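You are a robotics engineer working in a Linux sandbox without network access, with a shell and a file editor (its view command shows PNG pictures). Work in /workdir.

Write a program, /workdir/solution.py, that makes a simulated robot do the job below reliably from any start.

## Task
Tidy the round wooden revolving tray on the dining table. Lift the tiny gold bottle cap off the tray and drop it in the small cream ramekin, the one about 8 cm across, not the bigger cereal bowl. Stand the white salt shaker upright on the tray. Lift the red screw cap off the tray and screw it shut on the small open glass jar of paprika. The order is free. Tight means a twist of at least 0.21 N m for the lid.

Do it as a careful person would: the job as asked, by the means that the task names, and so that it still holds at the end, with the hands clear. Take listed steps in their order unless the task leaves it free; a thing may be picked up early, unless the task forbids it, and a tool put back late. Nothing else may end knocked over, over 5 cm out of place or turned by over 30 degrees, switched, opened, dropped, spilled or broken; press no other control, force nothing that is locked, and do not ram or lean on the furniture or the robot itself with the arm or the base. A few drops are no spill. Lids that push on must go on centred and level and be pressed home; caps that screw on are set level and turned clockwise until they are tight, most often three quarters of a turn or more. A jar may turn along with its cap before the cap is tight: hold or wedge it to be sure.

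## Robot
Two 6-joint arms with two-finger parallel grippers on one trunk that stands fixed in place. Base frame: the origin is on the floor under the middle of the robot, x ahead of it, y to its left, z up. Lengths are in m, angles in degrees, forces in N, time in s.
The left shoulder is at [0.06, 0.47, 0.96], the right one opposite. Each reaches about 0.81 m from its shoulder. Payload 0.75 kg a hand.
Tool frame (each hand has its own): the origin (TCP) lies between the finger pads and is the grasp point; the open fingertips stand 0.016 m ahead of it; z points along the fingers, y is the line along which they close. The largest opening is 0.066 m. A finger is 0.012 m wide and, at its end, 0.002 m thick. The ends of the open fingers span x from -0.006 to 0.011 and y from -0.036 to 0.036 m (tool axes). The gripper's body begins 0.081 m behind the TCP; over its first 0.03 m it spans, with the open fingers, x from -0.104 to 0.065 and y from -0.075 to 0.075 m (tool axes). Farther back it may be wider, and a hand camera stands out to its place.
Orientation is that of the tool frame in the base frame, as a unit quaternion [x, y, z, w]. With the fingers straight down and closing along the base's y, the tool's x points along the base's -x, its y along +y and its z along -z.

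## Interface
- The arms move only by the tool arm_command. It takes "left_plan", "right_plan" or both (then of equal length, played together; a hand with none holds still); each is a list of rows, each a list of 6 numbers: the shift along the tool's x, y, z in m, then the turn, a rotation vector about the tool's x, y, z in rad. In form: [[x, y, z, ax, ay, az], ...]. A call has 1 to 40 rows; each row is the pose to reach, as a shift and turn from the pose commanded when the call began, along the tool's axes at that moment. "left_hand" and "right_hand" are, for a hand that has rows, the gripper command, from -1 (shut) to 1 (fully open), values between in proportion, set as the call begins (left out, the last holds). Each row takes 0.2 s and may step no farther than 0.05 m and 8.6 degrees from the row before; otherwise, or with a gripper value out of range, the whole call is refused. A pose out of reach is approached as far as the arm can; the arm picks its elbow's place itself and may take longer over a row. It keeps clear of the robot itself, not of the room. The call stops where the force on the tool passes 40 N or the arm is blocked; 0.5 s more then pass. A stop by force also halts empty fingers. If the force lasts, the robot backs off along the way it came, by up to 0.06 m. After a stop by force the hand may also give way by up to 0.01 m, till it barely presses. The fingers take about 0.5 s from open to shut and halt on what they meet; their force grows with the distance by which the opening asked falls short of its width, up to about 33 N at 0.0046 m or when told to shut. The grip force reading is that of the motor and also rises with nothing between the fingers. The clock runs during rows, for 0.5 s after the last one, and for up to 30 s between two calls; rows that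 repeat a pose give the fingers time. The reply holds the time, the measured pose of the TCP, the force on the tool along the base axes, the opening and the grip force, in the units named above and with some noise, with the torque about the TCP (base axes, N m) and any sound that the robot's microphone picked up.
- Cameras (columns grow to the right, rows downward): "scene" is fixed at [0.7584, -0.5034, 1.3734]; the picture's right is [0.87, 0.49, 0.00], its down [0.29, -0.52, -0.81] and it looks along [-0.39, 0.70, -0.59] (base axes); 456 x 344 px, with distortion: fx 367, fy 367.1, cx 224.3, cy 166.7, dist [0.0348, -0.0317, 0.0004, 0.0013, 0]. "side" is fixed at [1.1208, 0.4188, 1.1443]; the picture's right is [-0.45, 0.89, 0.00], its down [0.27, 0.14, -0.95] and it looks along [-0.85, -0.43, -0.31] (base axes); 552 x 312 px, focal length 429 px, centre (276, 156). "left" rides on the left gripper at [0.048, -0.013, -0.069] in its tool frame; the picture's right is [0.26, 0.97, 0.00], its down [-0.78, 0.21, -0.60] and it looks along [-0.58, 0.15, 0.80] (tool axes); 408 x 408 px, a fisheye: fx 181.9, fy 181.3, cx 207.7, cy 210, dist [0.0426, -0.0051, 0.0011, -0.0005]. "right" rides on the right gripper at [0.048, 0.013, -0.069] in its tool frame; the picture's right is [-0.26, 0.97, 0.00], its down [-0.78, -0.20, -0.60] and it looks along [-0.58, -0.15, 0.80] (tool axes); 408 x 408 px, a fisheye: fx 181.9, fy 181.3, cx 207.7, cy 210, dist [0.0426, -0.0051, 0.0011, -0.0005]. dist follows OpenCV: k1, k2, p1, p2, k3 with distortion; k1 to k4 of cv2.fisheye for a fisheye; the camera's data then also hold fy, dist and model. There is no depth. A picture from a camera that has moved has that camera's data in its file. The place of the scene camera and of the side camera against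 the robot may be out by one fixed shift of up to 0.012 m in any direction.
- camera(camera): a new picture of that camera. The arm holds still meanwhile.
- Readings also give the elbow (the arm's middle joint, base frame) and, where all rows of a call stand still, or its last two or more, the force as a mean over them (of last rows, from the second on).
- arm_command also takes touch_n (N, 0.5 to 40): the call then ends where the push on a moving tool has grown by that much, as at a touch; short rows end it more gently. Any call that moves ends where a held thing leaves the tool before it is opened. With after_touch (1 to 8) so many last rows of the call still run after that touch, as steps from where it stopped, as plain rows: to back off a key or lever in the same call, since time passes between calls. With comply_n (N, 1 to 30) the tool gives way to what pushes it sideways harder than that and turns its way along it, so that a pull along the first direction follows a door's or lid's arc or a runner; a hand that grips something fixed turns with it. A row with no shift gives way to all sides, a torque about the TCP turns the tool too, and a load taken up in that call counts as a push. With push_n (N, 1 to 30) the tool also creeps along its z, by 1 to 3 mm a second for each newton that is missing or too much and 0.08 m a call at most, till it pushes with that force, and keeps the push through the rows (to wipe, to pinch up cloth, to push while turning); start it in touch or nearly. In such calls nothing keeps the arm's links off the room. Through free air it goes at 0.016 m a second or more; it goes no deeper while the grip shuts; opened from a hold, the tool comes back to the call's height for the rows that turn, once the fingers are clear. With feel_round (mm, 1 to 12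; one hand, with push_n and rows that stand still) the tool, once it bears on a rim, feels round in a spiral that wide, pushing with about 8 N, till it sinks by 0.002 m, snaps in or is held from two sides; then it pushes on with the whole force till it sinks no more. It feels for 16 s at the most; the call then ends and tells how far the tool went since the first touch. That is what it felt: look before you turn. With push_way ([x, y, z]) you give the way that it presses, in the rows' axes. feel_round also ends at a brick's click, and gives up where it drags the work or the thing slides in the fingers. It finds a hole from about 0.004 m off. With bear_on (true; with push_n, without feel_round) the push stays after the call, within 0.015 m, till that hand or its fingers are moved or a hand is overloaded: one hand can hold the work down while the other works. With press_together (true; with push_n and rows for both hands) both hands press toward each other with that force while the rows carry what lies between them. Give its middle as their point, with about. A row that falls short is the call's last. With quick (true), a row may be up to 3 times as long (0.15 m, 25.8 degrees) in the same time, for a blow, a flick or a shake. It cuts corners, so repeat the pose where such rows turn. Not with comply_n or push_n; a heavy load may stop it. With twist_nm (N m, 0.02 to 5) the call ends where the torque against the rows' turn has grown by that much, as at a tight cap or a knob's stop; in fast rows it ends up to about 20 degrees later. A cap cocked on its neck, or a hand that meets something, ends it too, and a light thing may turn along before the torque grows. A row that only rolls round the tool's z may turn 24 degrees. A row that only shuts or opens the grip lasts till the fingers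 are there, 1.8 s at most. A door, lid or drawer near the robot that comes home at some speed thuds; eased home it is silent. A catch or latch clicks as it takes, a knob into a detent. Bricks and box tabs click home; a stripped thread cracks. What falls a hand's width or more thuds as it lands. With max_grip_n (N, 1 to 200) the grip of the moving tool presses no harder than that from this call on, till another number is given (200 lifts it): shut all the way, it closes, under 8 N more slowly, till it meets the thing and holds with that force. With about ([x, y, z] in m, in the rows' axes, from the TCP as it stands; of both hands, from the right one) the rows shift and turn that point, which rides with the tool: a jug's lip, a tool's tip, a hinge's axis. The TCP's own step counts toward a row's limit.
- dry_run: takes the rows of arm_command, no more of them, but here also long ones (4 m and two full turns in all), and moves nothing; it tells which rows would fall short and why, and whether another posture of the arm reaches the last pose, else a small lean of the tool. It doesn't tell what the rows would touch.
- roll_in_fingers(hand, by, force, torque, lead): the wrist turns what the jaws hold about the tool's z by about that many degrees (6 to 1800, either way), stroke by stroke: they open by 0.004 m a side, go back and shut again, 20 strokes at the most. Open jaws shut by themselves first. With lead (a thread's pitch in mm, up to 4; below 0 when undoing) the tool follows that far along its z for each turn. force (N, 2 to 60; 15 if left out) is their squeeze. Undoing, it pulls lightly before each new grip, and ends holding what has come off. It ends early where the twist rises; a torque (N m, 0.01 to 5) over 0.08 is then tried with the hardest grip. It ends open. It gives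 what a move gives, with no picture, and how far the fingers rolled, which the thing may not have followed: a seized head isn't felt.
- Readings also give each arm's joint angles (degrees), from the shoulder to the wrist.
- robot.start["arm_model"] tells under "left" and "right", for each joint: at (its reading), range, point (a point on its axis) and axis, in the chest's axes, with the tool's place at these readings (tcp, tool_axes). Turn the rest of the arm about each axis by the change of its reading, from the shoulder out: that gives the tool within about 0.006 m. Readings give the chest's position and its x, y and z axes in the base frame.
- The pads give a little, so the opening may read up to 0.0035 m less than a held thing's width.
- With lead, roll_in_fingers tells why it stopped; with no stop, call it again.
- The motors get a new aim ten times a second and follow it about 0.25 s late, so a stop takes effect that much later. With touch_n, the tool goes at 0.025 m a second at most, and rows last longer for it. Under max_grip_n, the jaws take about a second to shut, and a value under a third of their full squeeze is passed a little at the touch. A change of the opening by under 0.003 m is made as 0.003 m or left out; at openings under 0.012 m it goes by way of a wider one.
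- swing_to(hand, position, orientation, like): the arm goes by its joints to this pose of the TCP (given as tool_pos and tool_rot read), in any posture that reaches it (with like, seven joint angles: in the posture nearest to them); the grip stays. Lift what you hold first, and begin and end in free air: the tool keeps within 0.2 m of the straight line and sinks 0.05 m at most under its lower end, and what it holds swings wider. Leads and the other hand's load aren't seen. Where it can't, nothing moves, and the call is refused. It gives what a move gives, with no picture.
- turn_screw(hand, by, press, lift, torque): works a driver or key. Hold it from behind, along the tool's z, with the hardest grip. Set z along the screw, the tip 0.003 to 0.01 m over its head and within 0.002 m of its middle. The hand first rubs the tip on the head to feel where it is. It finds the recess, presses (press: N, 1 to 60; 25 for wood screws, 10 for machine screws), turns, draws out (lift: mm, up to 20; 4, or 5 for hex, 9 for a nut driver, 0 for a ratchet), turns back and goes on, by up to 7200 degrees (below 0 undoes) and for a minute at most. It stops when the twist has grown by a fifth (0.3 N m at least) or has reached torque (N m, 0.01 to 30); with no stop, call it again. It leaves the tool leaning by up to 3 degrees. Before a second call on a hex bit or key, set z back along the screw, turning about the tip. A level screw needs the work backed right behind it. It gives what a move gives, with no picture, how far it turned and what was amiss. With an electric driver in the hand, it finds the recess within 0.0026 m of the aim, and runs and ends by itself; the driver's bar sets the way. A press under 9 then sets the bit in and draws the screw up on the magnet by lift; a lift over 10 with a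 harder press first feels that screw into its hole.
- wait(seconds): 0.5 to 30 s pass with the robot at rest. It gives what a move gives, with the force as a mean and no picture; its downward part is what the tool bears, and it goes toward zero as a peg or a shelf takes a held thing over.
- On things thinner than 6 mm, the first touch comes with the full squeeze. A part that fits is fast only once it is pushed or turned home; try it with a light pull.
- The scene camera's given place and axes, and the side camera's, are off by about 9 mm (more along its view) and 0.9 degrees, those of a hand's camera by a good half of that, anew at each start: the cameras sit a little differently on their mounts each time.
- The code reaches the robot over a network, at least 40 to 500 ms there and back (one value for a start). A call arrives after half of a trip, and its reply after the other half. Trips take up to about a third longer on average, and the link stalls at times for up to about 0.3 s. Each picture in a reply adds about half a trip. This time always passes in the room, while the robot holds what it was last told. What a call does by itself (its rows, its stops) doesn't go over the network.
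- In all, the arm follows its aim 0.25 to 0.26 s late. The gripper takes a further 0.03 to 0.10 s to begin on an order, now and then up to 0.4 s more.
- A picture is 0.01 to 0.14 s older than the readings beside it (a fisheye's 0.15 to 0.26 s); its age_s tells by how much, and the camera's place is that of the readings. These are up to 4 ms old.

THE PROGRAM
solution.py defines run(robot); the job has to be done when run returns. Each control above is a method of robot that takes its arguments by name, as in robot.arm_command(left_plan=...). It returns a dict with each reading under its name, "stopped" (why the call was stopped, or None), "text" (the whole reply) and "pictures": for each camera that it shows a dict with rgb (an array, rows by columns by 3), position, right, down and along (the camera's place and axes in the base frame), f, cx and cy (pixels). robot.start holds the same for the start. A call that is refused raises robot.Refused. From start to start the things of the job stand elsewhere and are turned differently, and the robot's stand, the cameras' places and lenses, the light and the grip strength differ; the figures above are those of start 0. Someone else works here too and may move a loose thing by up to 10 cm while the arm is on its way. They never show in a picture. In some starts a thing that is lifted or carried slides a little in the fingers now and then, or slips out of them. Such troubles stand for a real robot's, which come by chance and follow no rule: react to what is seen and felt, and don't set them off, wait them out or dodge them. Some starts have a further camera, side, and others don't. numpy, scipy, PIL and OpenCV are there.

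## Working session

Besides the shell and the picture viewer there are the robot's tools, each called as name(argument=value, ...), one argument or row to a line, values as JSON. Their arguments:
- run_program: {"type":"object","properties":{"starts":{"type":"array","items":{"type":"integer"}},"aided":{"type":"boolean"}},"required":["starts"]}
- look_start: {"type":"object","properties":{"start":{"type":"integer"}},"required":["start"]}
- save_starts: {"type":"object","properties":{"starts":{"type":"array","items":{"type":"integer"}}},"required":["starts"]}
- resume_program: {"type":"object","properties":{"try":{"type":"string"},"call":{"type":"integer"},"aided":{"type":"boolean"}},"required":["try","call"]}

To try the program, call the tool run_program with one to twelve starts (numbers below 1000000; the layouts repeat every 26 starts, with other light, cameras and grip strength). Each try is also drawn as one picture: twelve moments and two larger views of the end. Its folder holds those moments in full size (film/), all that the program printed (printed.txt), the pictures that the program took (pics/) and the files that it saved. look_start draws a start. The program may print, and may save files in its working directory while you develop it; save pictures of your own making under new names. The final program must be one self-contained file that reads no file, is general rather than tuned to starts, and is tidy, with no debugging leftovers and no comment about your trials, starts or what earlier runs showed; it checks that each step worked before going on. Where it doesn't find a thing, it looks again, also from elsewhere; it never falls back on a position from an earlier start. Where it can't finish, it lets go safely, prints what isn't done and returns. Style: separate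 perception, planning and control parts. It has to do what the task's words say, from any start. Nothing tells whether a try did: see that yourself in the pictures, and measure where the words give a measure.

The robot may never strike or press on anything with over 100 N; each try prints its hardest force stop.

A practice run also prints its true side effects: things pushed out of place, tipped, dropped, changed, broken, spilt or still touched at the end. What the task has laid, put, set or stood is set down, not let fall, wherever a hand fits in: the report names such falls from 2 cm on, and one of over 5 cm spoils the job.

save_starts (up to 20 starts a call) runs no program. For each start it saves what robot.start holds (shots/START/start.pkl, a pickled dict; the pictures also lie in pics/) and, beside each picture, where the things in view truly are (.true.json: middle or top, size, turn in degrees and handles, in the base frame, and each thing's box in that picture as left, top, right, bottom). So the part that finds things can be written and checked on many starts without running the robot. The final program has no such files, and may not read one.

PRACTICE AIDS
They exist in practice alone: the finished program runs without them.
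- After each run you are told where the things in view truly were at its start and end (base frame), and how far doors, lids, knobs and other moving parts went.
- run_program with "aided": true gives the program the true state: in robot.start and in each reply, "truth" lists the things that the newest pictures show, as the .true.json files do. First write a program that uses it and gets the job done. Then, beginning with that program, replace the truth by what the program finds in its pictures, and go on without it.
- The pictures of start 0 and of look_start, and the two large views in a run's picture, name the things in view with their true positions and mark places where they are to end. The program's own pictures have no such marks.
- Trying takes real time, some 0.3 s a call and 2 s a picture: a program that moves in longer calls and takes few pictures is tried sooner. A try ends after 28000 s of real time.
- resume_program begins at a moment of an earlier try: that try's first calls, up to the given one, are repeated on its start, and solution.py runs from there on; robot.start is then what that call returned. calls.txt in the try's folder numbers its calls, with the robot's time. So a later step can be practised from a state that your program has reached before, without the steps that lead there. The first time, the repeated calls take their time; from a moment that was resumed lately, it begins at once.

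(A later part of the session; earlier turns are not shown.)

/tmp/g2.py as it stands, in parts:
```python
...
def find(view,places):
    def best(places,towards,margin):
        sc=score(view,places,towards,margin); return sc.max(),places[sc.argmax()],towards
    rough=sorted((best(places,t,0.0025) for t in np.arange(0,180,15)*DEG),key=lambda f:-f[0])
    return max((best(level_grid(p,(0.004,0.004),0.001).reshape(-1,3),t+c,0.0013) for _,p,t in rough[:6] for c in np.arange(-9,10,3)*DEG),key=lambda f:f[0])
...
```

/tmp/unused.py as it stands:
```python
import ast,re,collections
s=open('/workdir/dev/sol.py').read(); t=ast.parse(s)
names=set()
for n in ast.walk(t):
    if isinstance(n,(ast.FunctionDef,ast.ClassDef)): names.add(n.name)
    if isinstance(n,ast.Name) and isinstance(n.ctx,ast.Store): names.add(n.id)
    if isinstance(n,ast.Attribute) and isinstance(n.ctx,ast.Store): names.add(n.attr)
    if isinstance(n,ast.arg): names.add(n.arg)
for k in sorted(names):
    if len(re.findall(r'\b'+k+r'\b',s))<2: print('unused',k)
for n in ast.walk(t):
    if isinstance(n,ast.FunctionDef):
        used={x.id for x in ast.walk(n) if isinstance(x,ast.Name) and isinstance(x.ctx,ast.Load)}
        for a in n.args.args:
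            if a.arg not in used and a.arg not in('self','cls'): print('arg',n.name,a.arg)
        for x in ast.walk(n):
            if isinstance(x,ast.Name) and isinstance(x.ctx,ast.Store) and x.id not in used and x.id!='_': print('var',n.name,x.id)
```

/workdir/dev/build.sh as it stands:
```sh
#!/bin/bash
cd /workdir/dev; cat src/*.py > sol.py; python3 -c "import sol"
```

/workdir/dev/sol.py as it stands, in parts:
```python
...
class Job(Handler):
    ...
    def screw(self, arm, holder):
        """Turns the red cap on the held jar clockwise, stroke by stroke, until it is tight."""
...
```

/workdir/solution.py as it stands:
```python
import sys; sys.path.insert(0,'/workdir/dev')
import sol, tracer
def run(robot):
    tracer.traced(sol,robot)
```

```bash
cd /workdir; for r in 065_start292 065_start261; do grep -n -B3 -A6 "> flank_jar" runs/$r/trace.txt | cut -c1-130; grep -c TROUBLE runs/$r/trace.txt; done; dev/build.sh; cp dev/sol.py solution.py; cp dev/sol.py dev/sol_066.py; md5sum solution.py; awk 'length>120' solution.py; python3 /tmp/unused.py
```

```text
163-      [110 206.7s] arm2 {'right_hand': 1.0} r p[411.7 -40.1  65.6] t22 y-5 l-0 F[ 4  5 -2] T-0.04 g66.0  
164-      [111 208.7s] arm6  r p[402.9 -49.8 128.9] t22 y-5 l-0 F[12 14 -5] T0.07 g66.0  
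165-  = station(20) -> Choice(7 left t85 y15)
166:  > flank_jar(Choice(7 left t85 y15))
167-     [112 210.5s] arm3  r p[402.1 -50.  148.3] t22 y-5 l-0 F[ 0 -2 -9] T0.07 g66.0  
168-     [113 214.2s] arm14  r p[ 317.1 -461.   333. ] t2 y-0 l1 F[ 1  0 -9] T0.00 g66.0  
169-     [114 215.7s] arm3  r p[ 309.9 -468.1  331.5] t1 y-0 l1 F[12  1  5] T0.05 g66.0  
170-     [115 218.2s] swi {'hand': 'left'} l p[454.2 193.2 259.8] t46 y2 l-9 F[2 1 6] T0.04 g66.0  
171-     [116 220.6s] swi {'hand': 'left'} l p[358.7   5.2 222. ] t84 y17 l-0 F[ 2 -2  6] T-0.04 g66.0  
172-     [117 222.0s] arm2 {'left_hand': 0.82} l p[358.6   5.7 221.1] t84 y17 l0 F[ 2 -4  3] T-0.01 g60.0  
0
120-    [88 163.4s] arm5  r p[317.4  55.  159.9] t9 y0 l0 F[ -2  -4 -10] T0.04 g65.7  
121- > hold_jar()
122-  = station(12) -> Choice(6 right t85 y3)
123:  > flank_jar(Choice(6 right t85 y3))
124-     [89 168.1s] arm18  r p[ 313.5 -459.8  332.8] t2 y-1 l1 F[14  2  7] T-0.01 g65.7  
125-     [90 169.5s] arm3  r p[ 309.4 -467.7  326.4] t-0 y-0 l1 F[0 2 6] T-0.01 g65.7  
126-     [91 171.9s] swi {'hand': 'right'} r p[ 454.8 -245.1  237.4] t42 y0 l-1 F[2 2 7] T0.08 g65.7  
127-     [92 174.3s] swi {'hand': 'right'} r p[294.4  -4.5 223.6] t85 y3 l-0 F[2 3 7] T-0.01 g65.7  
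128-     [93 175.7s] arm2 {'right_hand': 0.82} r p[293.   -4.2 222.6] t85 y3 l-0 F[1 2 8] T0.01 g59.7  
129-     [94 178.2s] arm8  r p[291.6  -7.2 106.3] t84 y3 l-0 F[-3 -9 10] T-0.01 g59.7  
0
f0266f77579a0bed40ba6c810451e1ae  solution.py
unused run
```

run_program(
  starts=[300,301,302,303,304,305,306,307,308,309,310,311],
)

```text
start 300: the program ran to its end; ended at 360 s after 235 calls; force stops 0; side effects: none; picture: runs/066_start300/film.png
truly, at the start (base frame, m): bottle cap middle [0.569, 0.09, 0.78], turned 102.0 degrees; ramekin middle [0.354, 0.314, 0.77], turned 88.0 degrees; salt shaker middle [0.629, -0.2, 0.791], turned -28.0 degrees; middle of the revolving tray top [0.593, 0.044, 0.777], turned 45.0 degrees; spice jar middle [0.332, 0.106, 0.8], turned -146.0 degrees; lid middle [0.508, 0.058, 0.786], turned 45.0 degrees; revolving tray top middle [0.593, 0.044, 0.772], turned to -0.0 degrees (shut 0.0, open 360.0)
truly, at the end (base frame, m): bottle cap middle [0.355, 0.313, 0.759], turned 113.0 degrees; ramekin middle [0.354, 0.314, 0.77], turned 88.0 degrees; salt shaker middle [0.563, 0.013, 0.818], turned 0.0 degrees; middle of the revolving tray top [0.593, 0.044, 0.777], turned 44.0 degrees; spice jar middle [0.331, 0.105, 0.8], turned -146.0 degrees; lid middle [0.331, 0.105, 0.845], turned 134.0 degrees
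truly, parts that move: revolving tray top turns from 0 (shut) to 360 (open) degrees: -0 at the start, -0.9 to 1.9 on the way, -0.9 at the end

start 301: the program ran to its end; ended at 374 s after 261 calls; force stops 0; side effects: none; picture: runs/066_start301/film.png
truly, at the start (base frame, m): bottle cap middle [0.508, 0.124, 0.78], turned 132.0 degrees; ramekin middle [0.307, 0.324, 0.77], turned 137.0 degrees; salt shaker middle [0.585, 0.01, 0.791], turned -92.0 degrees; middle of the revolving tray top [0.462, 0.174, 0.777], turned 45.0 degrees; spice jar middle [0.251, 0.231, 0.8], turned -59.0 degrees; lid middle [0.378, 0.188, 0.786], turned 45.0 degrees; revolving tray top middle [0.462, 0.174, 0.772], turned to -0.0 degrees (shut 0.0, open 360.0)
truly, at the end (base frame, m): bottle cap middle [0.303, 0.325, 0.759], turned 123.0 degrees; ramekin middle [0.307, 0.324, 0.77], turned 137.0 degrees; salt shaker middle [0.463, 0.19, 0.818], turned -125.0 degrees; middle of the revolving tray top [0.463, 0.174, 0.777], turned 51.0 degrees; spice jar middle [0.253, 0.232, 0.8], turned -61.0 degrees; lid middle [0.253, 0.232, 0.845], turned 126.0 degrees
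truly, parts that move: revolving tray top turns from 0 (shut) to 360 (open) degrees: -0 at the start, -0 to 6.4 on the way, 6.4 at the end

start 302: the program ran to its end; ended at 437 s after 288 calls; force stops 0; side effects: none; picture: runs/066_start302/film.png
truly, at the start (base frame, m): bottle cap middle [0.512, -0.139, 0.78], turned -155.0 degrees; ramekin middle [0.399, 0.044, 0.77], turned 180.0 degrees; salt shaker middle [0.325, -0.449, 0.791], turned -136.0 degrees; middle of the revolving tray top [0.45, -0.209, 0.777], turned 0.0 degrees; spice jar middle [0.31, -0.006, 0.8], turned 139.0 degrees; lid middle [0.4, -0.139, 0.786], turned 0.0 degrees; revolving tray top middle [0.45, -0.209, 0.772], turned to -0.0 degrees (shut 0.0, open 360.0)
truly, at the end (base frame, m): bottle cap middle [0.401, 0.045, 0.759], turned -126.0 degrees; ramekin middle [0.399, 0.044, 0.77], turned 180.0 degrees; salt shaker middle [0.455, -0.211, 0.818], turned -102.0 degrees; middle of the revolving tray top [0.45, -0.209, 0.777], turned 1.0 degrees; spice jar middle [0.308, -0.005, 0.8], turned 138.0 degrees; mug middle [0.413, -0.696, 0.796], turned -160.0 degrees; revolving tray top middle [0.45, -0.209, 0.772], turned to 1.0 degrees (shut 0.0, open 360.0)
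truly, parts that move: revolving tray top turns from 0 (shut) to 360 (open) degrees: -0 at the start, -0.6 to 1.1 on the way, 1 at the end

start 303: the program ran to its end; ended at 551 s after 319 calls; force stops 0; side effects: none; picture: runs/066_start303/film.png
truly, at the start (base frame, m): bottle cap middle [0.615, -0.065, 0.78], turned 32.0 degrees; ramekin middle [0.344, 0.356, 0.77], turned -169.0 degrees; salt shaker middle [0.626, -0.145, 0.791], turned 140.0 degrees; middle of the revolving tray top [0.589, 0.047, 0.777], turned 45.0 degrees; spice jar middle [0.29, 0.188, 0.8], turned 37.0 degrees; lid middle [0.504, 0.061, 0.786], turned 45.0 degrees
truly, at the end (base frame, m): bottle cap middle [0.342, 0.355, 0.759], turned 126.0 degrees; ramekin middle [0.344, 0.356, 0.77], turned -169.0 degrees; salt shaker middle [0.562, 0.013, 0.818], turned 116.0 degrees; middle of the revolving tray top [0.589, 0.047, 0.777], turned 45.0 degrees; spice jar middle [0.291, 0.187, 0.8], turned 42.0 degrees; lid middle [0.291, 0.187, 0.845], turned 141.0 degrees; blue dish cloth middle [0.621, 0.438, 0.751], its own corners [[0.843, 0.448, 0.751], [0.62, 0.652, 0.752], [0.41, 0.432, 0.751], [0.633, 0.227, 0.751]], 100% lying open
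truly, parts that move: revolving tray top turns from 0 (shut) to 360 (open) degrees: -0 at the start, -0.6 to 0.1 on the way, -0.2 at the end

start 304: the program ran to its end; ended at 369 s after 260 calls; force stops 0; side effects: none; picture: runs/066_start304/film.png
truly, at the start (base frame, m): bottle cap middle [0.586, 0.079, 0.78], turned 90.0 degrees; ramekin middle [0.436, 0.296, 0.77], turned -105.0 degrees; salt shaker middle [0.583, -0.158, 0.791], turned 47.0 degrees; middle of the revolving tray top [0.578, 0.058, 0.777], turned 45.0 degrees; spice jar middle [0.33, 0.221, 0.8], turned -42.0 degrees; lid middle [0.494, 0.072, 0.786], turned 45.0 degrees; blue dish cloth middle [0.621, 0.438, 0.751], its own corners [[0.843, 0.448, 0.751], [0.62, 0.652, 0.752], [0.41, 0.432, 0.751], [0.633, 0.227, 0.751]], 100% lying open; revolving tray top middle [0.578, 0.058, 0.772], turned to -0.0 degrees (shut 0.0, open 360.0)
truly, at the end (base frame, m): bottle cap middle [0.435, 0.298, 0.759], turned 93.0 degrees; ramekin middle [0.436, 0.296, 0.77], turned -105.0 degrees; salt shaker middle [0.554, 0.031, 0.818], turned 65.0 degrees; middle of the revolving tray top [0.578, 0.058, 0.777], turned 45.0 degrees; spice jar middle [0.326, 0.223, 0.8], turned -42.0 degrees; lid middle [0.326, 0.223, 0.845], turned 142.0 degrees
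truly, parts that move: revolving tray top turns from 0 (shut) to 360 (open) degrees: -0 at the start, -1.2 to 0.5 on the way, 0.2 at the end

start 305: the program ran to its end; ended at 478 s after 325 calls; force stops 0; side effects: none; picture: runs/066_start305/film.png
truly, at the start (base frame, m): bottle cap middle [0.534, -0.175, 0.78], turned -52.0 degrees; ramekin middle [0.572, 0.074, 0.77], turned 168.0 degrees; salt shaker middle [0.432, -0.359, 0.791], turned -30.0 degrees; middle of the revolving tray top [0.45, -0.16, 0.777], turned 0.0 degrees; spice jar middle [0.426, 0.036, 0.8], turned -63.0 degrees; lid middle [0.4, -0.09, 0.786], turned 0.0 degrees; revolving tray top middle [0.45, -0.16, 0.772], turned to -0.0 degrees (shut 0.0, open 360.0); sugar tin lid middle [0.7, -0.45, 0.831], turned 0.0 degrees; sugar tin middle [0.7, -0.45, 0.787], turned 0.0 degrees
truly, at the end (base frame, m): bottle cap middle [0.57, 0.072, 0.759], turned -68.0 degrees; ramekin middle [0.572, 0.074, 0.77], turned 168.0 degrees; salt shaker middle [0.45, -0.161, 0.818], turned -46.0 degrees; middle of the revolving tray top [0.45, -0.16, 0.777], turned 4.0 degrees; spice jar middle [0.426, 0.036, 0.8], turned -63.0 degrees; mug middle [0.413, -0.696, 0.796], turned -160.0 degrees
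truly, parts that move: revolving tray top turns from 0 (shut) to 360 (open) degrees: -0 at the start, -0.8 to 3.9 on the way, 3.9 at the end

start 306: the program ran to its end; ended at 412 s after 292 calls; force stops 0; side effects: none; picture: runs/066_start306/film.png
truly, at the start (base frame, m): bottle cap middle [0.563, 0.155, 0.78], turned 89.0 degrees; ramekin middle [0.334, 0.419, 0.77], turned -90.0 degrees; salt shaker middle [0.548, -0.122, 0.791], turned 38.0 degrees; middle of the revolving tray top [0.488, 0.148, 0.777], turned 45.0 degrees; spice jar middle [0.226, 0.32, 0.8], turned -18.0 degrees; lid middle [0.403, 0.163, 0.786], turned 45.0 degrees; revolving tray top middle [0.488, 0.148, 0.772], turned to -0.0 degrees (shut 0.0, open 360.0); blue dish cloth middle [0.621, 0.438, 0.751], its own corners [[0.843, 0.448, 0.751], [0.62, 0.652, 0.752], [0.41, 0.432, 0.751], [0.633, 0.227, 0.751]], 100% lying open
truly, at the end (base frame, m): bottle cap middle [0.337, 0.417, 0.759], turned 104.0 degrees; ramekin middle [0.334, 0.419, 0.77], turned -90.0 degrees; salt shaker middle [0.458, 0.111, 0.818], turned 83.0 degrees; middle of the revolving tray top [0.488, 0.148, 0.777], turned 43.0 degrees; spice jar middle [0.229, 0.321, 0.8], turned -18.0 degrees; lid middle [0.229, 0.321, 0.845], turned 147.0 degrees
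truly, parts that move: revolving tray top turns from 0 (shut) to 360 (open) degrees: -0 at the start, -1.8 to 3.5 on the way, -1.8 at the end

start 307: the program ran to its end; ended at 377 s after 275 calls; force stops 0; side effects: none; picture: runs/066_start307/film.png
truly, at the start (base frame, m): bottle cap middle [0.504, 0.219, 0.78], turned -23.0 degrees; ramekin middle [0.348, 0.447, 0.77], turned 45.0 degrees; salt shaker middle [0.528, -0.031, 0.791], turned -116.0 degrees; middle of the revolving tray top [0.467, 0.24, 0.777], turned 45.0 degrees; spice jar middle [0.257, 0.298, 0.8], turned -88.0 degrees; lid middle [0.382, 0.254, 0.786], turned 45.0 degrees; revolving tray top middle [0.467, 0.24, 0.772], turned to -0.0 degrees (shut 0.0, open 360.0); blue dish cloth middle [0.656, 0.474, 0.751], its own corners [[0.878, 0.483, 0.751], [0.655, 0.687, 0.752], [0.445, 0.467, 0.751], [0.669, 0.263, 0.751]], 100% lying open
truly, at the end (base frame, m): bottle cap middle [0.352, 0.443, 0.759], turned 4.0 degrees; ramekin middle [0.348, 0.447, 0.77], turned 45.0 degrees; salt shaker middle [0.469, 0.251, 0.818], turned -132.0 degrees; middle of the revolving tray top [0.467, 0.24, 0.777], turned 43.0 degrees; spice jar middle [0.258, 0.298, 0.8], turned -88.0 degrees; lid middle [0.258, 0.298, 0.845], turned 139.0 degrees; revolving tray top middle [0.467, 0.24, 0.772], turned to -1.9 degrees (shut 0.0, open 360.0)
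truly, parts that move: revolving tray top turns from 0 (shut) to 360 (open) degrees: -0 at the start, -1.9 to 2 on the way, -1.9 at the end

start 308: the program ran to its end; ended at 458 s after 313 calls; force stops 0; side effects: none; picture: runs/066_start308/film.png
truly, at the start (base frame, m): bottle cap middle [0.541, 0.077, 0.78], turned 121.0 degrees; ramekin middle [0.228, 0.326, 0.77], turned 147.0 degrees; salt shaker middle [0.573, -0.142, 0.791], turned 13.0 degrees; middle of the revolving tray top [0.484, 0.153, 0.777], turned 45.0 degrees; spice jar middle [0.341, 0.353, 0.8], turned 4.0 degrees; lid middle [0.399, 0.167, 0.786], turned 45.0 degrees; revolving tray top middle [0.484, 0.153, 0.772], turned to -0.0 degrees (shut 0.0, open 360.0); blue dish cloth middle [0.621, 0.438, 0.751], its own corners [[0.843, 0.448, 0.751], [0.62, 0.652, 0.752], [0.41, 0.432, 0.751], [0.633, 0.227, 0.751]], 100% lying open
truly, at the end (base frame, m): bottle cap middle [0.23, 0.328, 0.759], turned 120.0 degrees; ramekin middle [0.228, 0.326, 0.77], turned 147.0 degrees; salt shaker middle [0.452, 0.111, 0.818], turned 62.0 degrees; middle of the revolving tray top [0.484, 0.153, 0.777], turned 52.0 degrees; spice jar middle [0.341, 0.352, 0.8], turned 3.0 degrees; lid middle [0.341, 0.352, 0.845], turned 155.0 degrees
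truly, parts that move: revolving tray top turns from 0 (shut) to 360 (open) degrees: -0 at the start, -0 to 7.4 on the way, 7.4 at the end

start 309: the program ran to its end; ended at 391 s after 264 calls; force stops 0; side effects: none; picture: runs/066_start309/film.png
truly, at the start (base frame, m): bottle cap middle [0.488, 0.284, 0.78], turned -149.0 degrees; ramekin middle [0.317, 0.39, 0.77], turned 67.0 degrees; salt shaker middle [0.568, -0.067, 0.791], turned -108.0 degrees; middle of the revolving tray top [0.476, 0.161, 0.777], turned 45.0 degrees; spice jar middle [0.218, 0.329, 0.8], turned 161.0 degrees; lid middle [0.391, 0.175, 0.786], turned 45.0 degrees; revolving tray top middle [0.476, 0.161, 0.772], turned to -0.0 degrees (shut 0.0, open 360.0)
truly, at the end (base frame, m): bottle cap middle [0.316, 0.39, 0.759], turned -87.0 degrees; ramekin middle [0.317, 0.39, 0.77], turned 67.0 degrees; salt shaker middle [0.448, 0.12, 0.818], turned -89.0 degrees; middle of the revolving tray top [0.476, 0.16, 0.777], turned 49.0 degrees; spice jar middle [0.221, 0.33, 0.8], turned 160.0 degrees; lid middle [0.221, 0.33, 0.845], turned 133.0 degrees; blue dish cloth middle [0.621, 0.438, 0.751], its own corners [[0.843, 0.448, 0.751], [0.619, 0.652, 0.752], [0.41, 0.432, 0.751], [0.633, 0.228, 0.751]], 100% lying open
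truly, parts that move: revolving tray top turns from 0 (shut) to 360 (open) degrees: -0 at the start, -0.3 to 5.8 on the way, 3.9 at the end

start 310: the program ran to its end; ended at 380 s after 233 calls; force stops 0; side effects: none; picture: runs/066_start310/film.png
truly, at the start (base frame, m): bottle cap middle [0.518, 0.068, 0.78], turned 57.0 degrees; ramekin middle [0.343, 0.428, 0.77], turned -136.0 degrees; salt shaker middle [0.588, -0.079, 0.791], turned -83.0 degrees; middle of the revolving tray top [0.47, 0.167, 0.777], turned 45.0 degrees; spice jar middle [0.268, 0.18, 0.8], turned 154.0 degrees; lid middle [0.385, 0.181, 0.786], turned 45.0 degrees; revolving tray top middle [0.47, 0.167, 0.772], turned to -0.0 degrees (shut 0.0, open 360.0); blue dish cloth middle [0.621, 0.438, 0.751], its own corners [[0.843, 0.448, 0.751], [0.62, 0.652, 0.752], [0.41, 0.432, 0.751], [0.633, 0.227, 0.751]], 100% lying open
truly, at the end (base frame, m): bottle cap middle [0.342, 0.429, 0.759], turned 160.0 degrees; ramekin middle [0.343, 0.428, 0.77], turned -136.0 degrees; salt shaker middle [0.449, 0.135, 0.818], turned -37.0 degrees; middle of the revolving tray top [0.47, 0.167, 0.777], turned 49.0 degrees; spice jar middle [0.269, 0.179, 0.8], turned 153.0 degrees; lid middle [0.269, 0.179, 0.845], turned 134.0 degrees
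truly, parts that move: revolving tray top turns from 0 (shut) to 360 (open) degrees: -0 at the start, -0 to 4.6 on the way, 4.3 at the end

start 311: the program ran to its end; ended at 371 s after 271 calls; force stops 0; side effects: none; picture: runs/066_start311/film.png
truly, at the start (base frame, m): bottle cap middle [0.508, 0.138, 0.78], turned -19.0 degrees; ramekin middle [0.296, 0.351, 0.77], turned -37.0 degrees; salt shaker middle [0.615, -0.161, 0.791], turned 124.0 degrees; middle of the revolving tray top [0.504, 0.132, 0.777], turned 45.0 degrees; spice jar middle [0.287, 0.156, 0.8], turned 146.0 degrees; lid middle [0.419, 0.146, 0.786], turned 45.0 degrees; revolving tray top middle [0.504, 0.132, 0.772], turned to -0.0 degrees (shut 0.0, open 360.0); blue dish cloth middle [0.621, 0.438, 0.751], its own corners [[0.843, 0.448, 0.751], [0.62, 0.652, 0.752], [0.41, 0.432, 0.751], [0.633, 0.227, 0.751]], 100% lying open
truly, at the end (base frame, m): bottle cap middle [0.301, 0.351, 0.759], turned -5.0 degrees; ramekin middle [0.296, 0.351, 0.77], turned -37.0 degrees; salt shaker middle [0.473, 0.091, 0.818], turned 148.0 degrees; middle of the revolving tray top [0.504, 0.132, 0.777], turned 46.0 degrees; spice jar middle [0.291, 0.158, 0.8], turned 141.0 degrees; lid middle [0.291, 0.158, 0.845], turned 126.0 degrees
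truly, parts that move: revolving tray top turns from 0 (shut) to 360 (open) degrees: -0 at the start, -0 to 3.4 on the way, 1.1 at the end
```

```bash
cd /workdir; md5sum solution.py dev/sol_066.py; cat runs/066_start3*/printed.txt | wc -c; for s in 302 305; do tail -1 runs/066_start$s/calls.txt; done; cat dev/verdict.py; cat > solution.py <<'E'
def run(robot):
    seen = set()
    for cam in ('scene', 'side', 'left', 'right'):
        try:
            r = robot.camera(camera=cam)
        except robot.Refused:
            continue
        for t in r.get('truth') or []:
            if t['name'] in ('spice jar', 'lid') and t['name'] not in seen:
                seen.add(t['name'])
                print(cam, {k: v for k, v in t.items() if k not in ('box', 'handles')})
E
```

```text
f0266f77579a0bed40ba6c810451e1ae  solution.py
f0266f77579a0bed40ba6c810451e1ae  dev/sol_066.py
0
288 436.8 s arm_command
325 477.7 s arm_command
"""dev: last true places seen in an aided run, and the lid's turn and twist"""
import pickle,sys,glob,re,numpy as np
for d in sorted(glob.glob('/workdir/runs/%s_*'%sys.argv[1])):
    try: L=pickle.load(open(d+'/log.pkl','rb'))['log']
    except Exception: continue
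    T={}; F={}
    for n,kw,r in L:
        for t in r.get('truth') or []: T[t['name']]=t; F.setdefault(t['name'],t)
    c=lambda n,D=T: np.array(D[n].get('centre',D[n].get('top')))*1000
    tr=open(d+'/trace.txt').read(); i=tr.rfind('> screw('); tw=[float(x) for x in re.findall(r' T(-?[\d.]+) g',tr[i:tr.find('> let_go',i)])] if i>=0 else [0]
    print(d[-12:],'lid dz%.0f off%.0f'%(c('lid')[2]-c('spice jar')[2],np.hypot(*(c('lid')-c('spice jar'))[:2])),'turn %.0f'%((F['spice jar']['yaw']*0+T['lid']['yaw']-T['spice jar']['yaw'])%360),'twist %.2f'%max(tw),
      '| jar moved %.0f'%np.hypot(*(c('spice jar')-c('spice jar',F))[:2]),'| cap off%.0f z%.0f'%(np.hypot(*(c('bottle cap')-c('ramekin'))[:2]),c('bottle cap')[2]),
      '| shaker off%.0f z%.0f'%(np.hypot(*(c('salt shaker')-c('middle of the revolving tray'))[:2]),c('salt shaker')[2]))
    if len(sys.argv)>2:
        seg=tr[i:tr.find('> let_go',i)]; Q=[(int(y),float(t)) for y,t in re.findall(r'arm[12] +[lr] p\[[^\]]+\] t-?\d+ y(-?\d+) .* T(-?[\d.]+) g3',seg)]
        print('     ',' '.join('%d:%.2f'%(y-Q[-1][0],t) for y,t in Q[-10:]))
```

resume_program(
  try="066_start302",
  call=288,
  aided=true,
)

```text
start 302: the program ran to its end; ended at 438 s after 4 calls; force stops 0; side effects: none; picture: runs/067_start302/film.png
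truly, at the start (base frame, m): bottle cap middle [0.512, -0.139, 0.78], turned -155.0 degrees; ramekin middle [0.399, 0.044, 0.77], turned 180.0 degrees; salt shaker middle [0.325, -0.449, 0.791], turned -136.0 degrees; middle of the revolving tray top [0.45, -0.209, 0.777], turned 0.0 degrees; spice jar middle [0.31, -0.006, 0.8], turned 139.0 degrees; lid middle [0.4, -0.139, 0.786], turned 0.0 degrees; revolving tray top middle [0.45, -0.209, 0.772], turned to -0.0 degrees (shut 0.0, open 360.0)
truly, at the end (base frame, m): bottle cap middle [0.401, 0.045, 0.759], turned -126.0 degrees; ramekin middle [0.399, 0.044, 0.77], turned 180.0 degrees; salt shaker middle [0.455, -0.211, 0.818], turned -102.0 degrees; middle of the revolving tray top [0.45, -0.209, 0.777], turned 1.0 degrees; spice jar middle [0.308, -0.005, 0.8], turned 138.0 degrees; mug middle [0.413, -0.696, 0.796], turned -160.0 degrees; revolving tray top middle [0.45, -0.209, 0.772], turned to 1.0 degrees (shut 0.0, open 360.0)
truly, parts that move: revolving tray top turns from 0 (shut) to 360 (open) degrees: -0 at the start, -0.6 to 1.1 on the way, 1 at the end
scene {'name': 'spice jar', 'centre': [0.308, -0.005, 0.8], 'size': [0.043, 0.043, 0.1], 'yaw': 138.0, 'tilt': 0, 'foot_top_z': [0.75, 0.85]}
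```

resume_program(
  try="066_start305",
  call=325,
  aided=true,
)

```text
start 305: the program ran to its end; ended at 478 s after 4 calls; force stops 0; side effects: none; picture: runs/068_start305/film.png
truly, at the start (base frame, m): bottle cap middle [0.534, -0.175, 0.78], turned -52.0 degrees; ramekin middle [0.572, 0.074, 0.77], turned 168.0 degrees; salt shaker middle [0.432, -0.359, 0.791], turned -30.0 degrees; middle of the revolving tray top [0.45, -0.16, 0.777], turned 0.0 degrees; spice jar middle [0.426, 0.036, 0.8], turned -63.0 degrees; lid middle [0.4, -0.09, 0.786], turned 0.0 degrees; revolving tray top middle [0.45, -0.16, 0.772], turned to -0.0 degrees (shut 0.0, open 360.0); sugar tin lid middle [0.7, -0.45, 0.831], turned 0.0 degrees; sugar tin middle [0.7, -0.45, 0.787], turned 0.0 degrees
truly, at the end (base frame, m): bottle cap middle [0.57, 0.072, 0.759], turned -68.0 degrees; ramekin middle [0.572, 0.074, 0.77], turned 168.0 degrees; salt shaker middle [0.45, -0.161, 0.818], turned -46.0 degrees; middle of the revolving tray top [0.45, -0.16, 0.777], turned 4.0 degrees; spice jar middle [0.426, 0.036, 0.8], turned -63.0 degrees; mug middle [0.413, -0.696, 0.796], turned -160.0 degrees
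truly, parts that move: revolving tray top turns from 0 (shut) to 360 (open) degrees: -0 at the start, -0.8 to 3.9 on the way, 3.9 at the end
scene {'name': 'spice jar', 'centre': [0.426, 0.036, 0.8], 'size': [0.043, 0.043, 0.1], 'yaw': -63.0, 'tilt': 0, 'foot_top_z': [0.75, 0.85]}
```

```bash
cd /workdir; cp dev/sol_066.py solution.py; md5sum solution.py runs/066_start311/solution.py
```

```text
f0266f77579a0bed40ba6c810451e1ae  solution.py
f0266f77579a0bed40ba6c810451e1ae  runs/066_start311/solution.py
```

View /workdir/runs/066_start303/film.png

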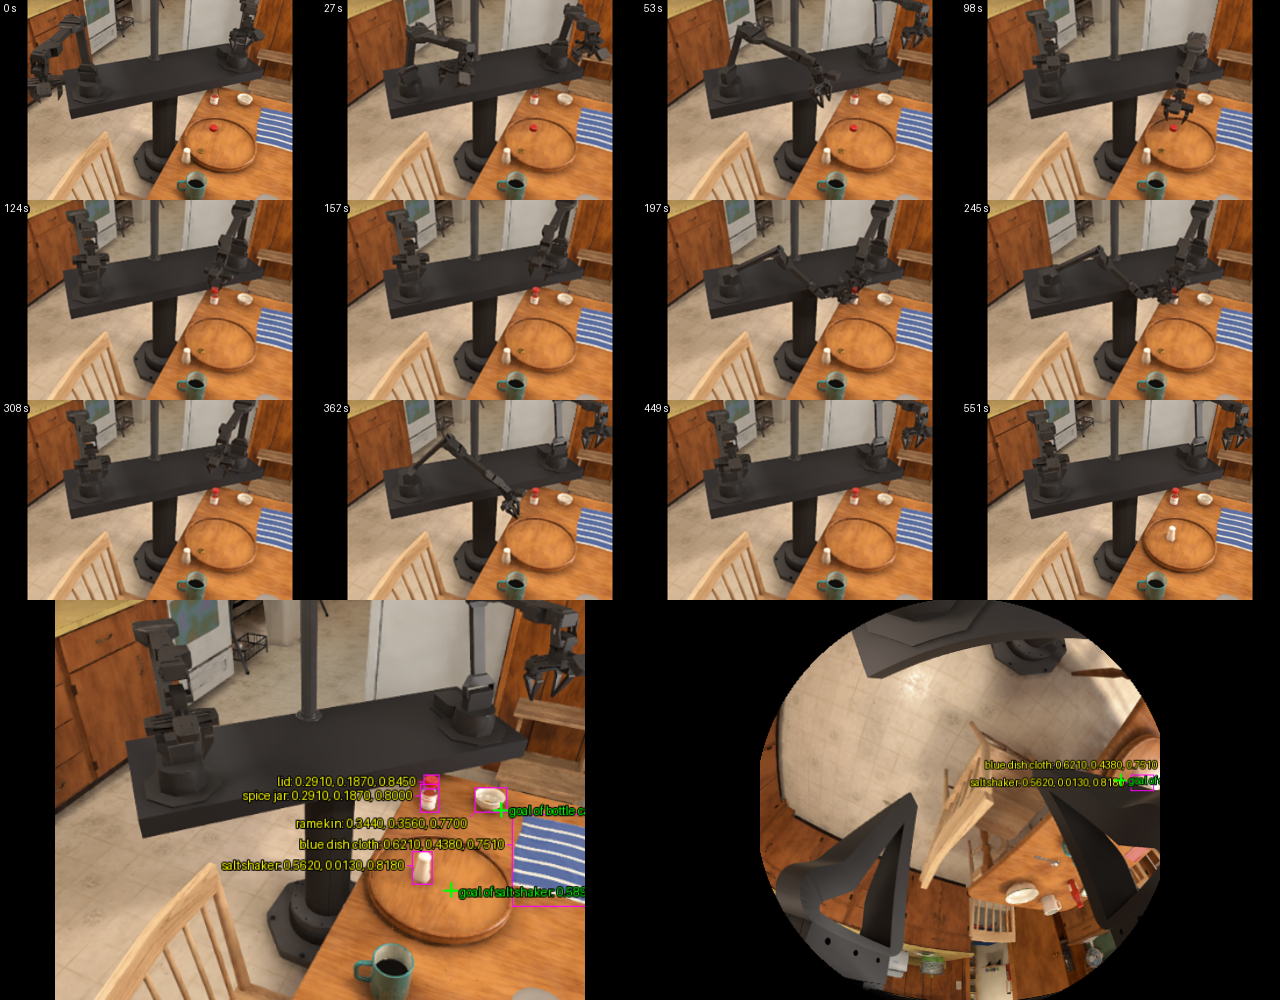

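```bash
cd /workdir; cat > solution.py <<'E'
def run(robot):
    robot.swing_to(hand='left', position=[0.36, 0.08, 1.04], orientation=[0, 1, 0, 0])
    for t in robot.camera(camera='left').get('truth') or []:
        if t['name'] in ('spice jar', 'lid'):
            print({k: v for k, v in t.items() if k not in ('box', 'handles')})
E
```

```text
(no output)
```

resume_program(
  try="066_start305",
  call=325,
  aided=true,
)

```text
start 305: the program ran to its end; ended at 480 s after 2 calls; force stops 0; side effects: none; picture: runs/069_start305/film.png
truly, at the start (base frame, m): bottle cap middle [0.534, -0.175, 0.78], turned -52.0 degrees; ramekin middle [0.572, 0.074, 0.77], turned 168.0 degrees; salt shaker middle [0.432, -0.359, 0.791], turned -30.0 degrees; middle of the revolving tray top [0.45, -0.16, 0.777], turned 0.0 degrees; spice jar middle [0.426, 0.036, 0.8], turned -63.0 degrees; lid middle [0.4, -0.09, 0.786], turned 0.0 degrees; revolving tray top middle [0.45, -0.16, 0.772], turned to -0.0 degrees (shut 0.0, open 360.0); sugar tin lid middle [0.7, -0.45, 0.831], turned 0.0 degrees; sugar tin middle [0.7, -0.45, 0.787], turned 0.0 degrees
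truly, at the end (base frame, m): bottle cap middle [0.57, 0.072, 0.759], turned -68.0 degrees; ramekin middle [0.572, 0.074, 0.77], turned 168.0 degrees; salt shaker middle [0.45, -0.161, 0.818], turned -46.0 degrees; middle of the revolving tray top [0.45, -0.16, 0.777], turned 4.0 degrees; spice jar middle [0.426, 0.036, 0.8], turned -63.0 degrees; lid middle [0.426, 0.036, 0.845], turned 97.0 degrees; revolving tray top middle [0.45, -0.16, 0.772], turned to 3.9 degrees (shut 0.0, open 360.0); mug middle [0.413, -0.696, 0.796], turned -160.0 degrees
truly, parts that move: revolving tray top turns from 0 (shut) to 360 (open) degrees: -0 at the start, -0 to 3.9 on the way, 3.9 at the end
{'name': 'spice jar', 'centre': [0.426, 0.036, 0.8], 'size': [0.043, 0.043, 0.1], 'yaw': -63.0, 'tilt': 0, 'foot_top_z': [0.75, 0.85]}
{'name': 'lid', 'centre': [0.426, 0.036, 0.845], 'size': [0.039, 0.039, 0.018], 'yaw': 97.0, 'tilt': 0, 'foot_top_z': [0.836, 0.854]}
```

resume_program(
  try="066_start302",
  call=288,
  aided=true,
)

```text
start 302: the program ran to its end; ended at 439 s after 2 calls; force stops 0; side effects: none; picture: runs/070_start302/film.png
truly, at the start (base frame, m): bottle cap middle [0.512, -0.139, 0.78], turned -155.0 degrees; ramekin middle [0.399, 0.044, 0.77], turned 180.0 degrees; salt shaker middle [0.325, -0.449, 0.791], turned -136.0 degrees; middle of the revolving tray top [0.45, -0.209, 0.777], turned 0.0 degrees; spice jar middle [0.31, -0.006, 0.8], turned 139.0 degrees; lid middle [0.4, -0.139, 0.786], turned 0.0 degrees; revolving tray top middle [0.45, -0.209, 0.772], turned to -0.0 degrees (shut 0.0, open 360.0)
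truly, at the end (base frame, m): bottle cap middle [0.401, 0.045, 0.759], turned -126.0 degrees; ramekin middle [0.399, 0.044, 0.77], turned 180.0 degrees; salt shaker middle [0.455, -0.211, 0.818], turned -102.0 degrees; middle of the revolving tray top [0.45, -0.209, 0.777], turned 1.0 degrees; spice jar middle [0.308, -0.005, 0.8], turned 138.0 degrees; lid middle [0.308, -0.005, 0.845], turned 115.0 degrees; mug middle [0.413, -0.696, 0.796], turned -160.0 degrees; revolving tray top middle [0.45, -0.209, 0.772], turned to 1.0 degrees (shut 0.0, open 360.0)
truly, parts that move: revolving tray top turns from 0 (shut) to 360 (open) degrees: -0 at the start, -0 to 1 on the way, 1 at the end
{'name': 'spice jar', 'centre': [0.308, -0.005, 0.8], 'size': [0.043, 0.043, 0.1], 'yaw': 138.0, 'tilt': 0, 'foot_top_z': [0.75, 0.85]}
{'name': 'lid', 'centre': [0.308, -0.005, 0.845], 'size': [0.039, 0.039, 0.018], 'yaw': 115.0, 'tilt': 0, 'foot_top_z': [0.836, 0.854]}
```

```bash
cd /workdir; cp dev/sol_066.py solution.py; md5sum solution.py runs/066_start311/solution.py; python3 -c "import ast;ast.parse(open('solution.py').read())"; grep -n -i "truth\|open(\|pickle\|start [0-9]\|trial\|debug" solution.py; grep -n "print(" solution.py; python3 dev/verdict.py 065 x; for s in $(seq 300 311); do echo -n "$s pics $(grep -c camera runs/066_start$s/calls.txt); "; done
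```

```text
f0266f77579a0bed40ba6c810451e1ae  solution.py
f0266f77579a0bed40ba6c810451e1ae  runs/066_start311/solution.py
2277:    print(f"Not done: {undone}, because {reason}.")
300 pics 47; 301 pics 50; 302 pics 52; 303 pics 54; 304 pics 48; 305 pics 59; 306 pics 55; 307 pics 51; 308 pics 54; 309 pics 50; 310 pics 44; 311 pics 51; Traceback (most recent call last):
  File "/workdir/dev/verdict.py", line 11, in <module>
    print(d[-12:],'lid dz%.0f off%.0f'%(c('lid')[2]-c('spice jar')[2],np.hypot(*(c('lid')-c('spice jar'))[:2])),'turn %.0f'%((F['spice jar']['yaw']*0+T['lid']['yaw']-T['spice jar']['yaw'])%360),'twist %.2f'%max(tw),
                                        ~^^^^^^^
  File "/workdir/dev/verdict.py", line 9, in <lambda>
    c=lambda n,D=T: np.array(D[n].get('centre',D[n].get('top')))*1000
                             ~^^^
KeyError: 'lid'
```

```bash
cd /workdir; python3 - <<'E'
import re
for d in ('065_start292','065_start261'):
    tr=open(f'runs/{d}/trace.txt').read(); i=tr.rfind('> screw(')
    tw=[float(x) for x in re.findall(r' T(-?[\d.]+) g',tr[i:tr.find('> let_go',i)])]
    print(d,'last twists read (N m):',tw[-7:])
E
md5sum solution.py runs/066_start300/solution.py
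```

```text
065_start292 last twists read (N m): [0.03, -0.01, 0.07, 0.26, 0.36, 0.41, 0.42]
065_start261 last twists read (N m): [-0.07, -0.02, 0.02, 0.22, 0.31, 0.39, 0.54]
f0266f77579a0bed40ba6c810451e1ae  solution.py
f0266f77579a0bed40ba6c810451e1ae  runs/066_start300/solution.py
```

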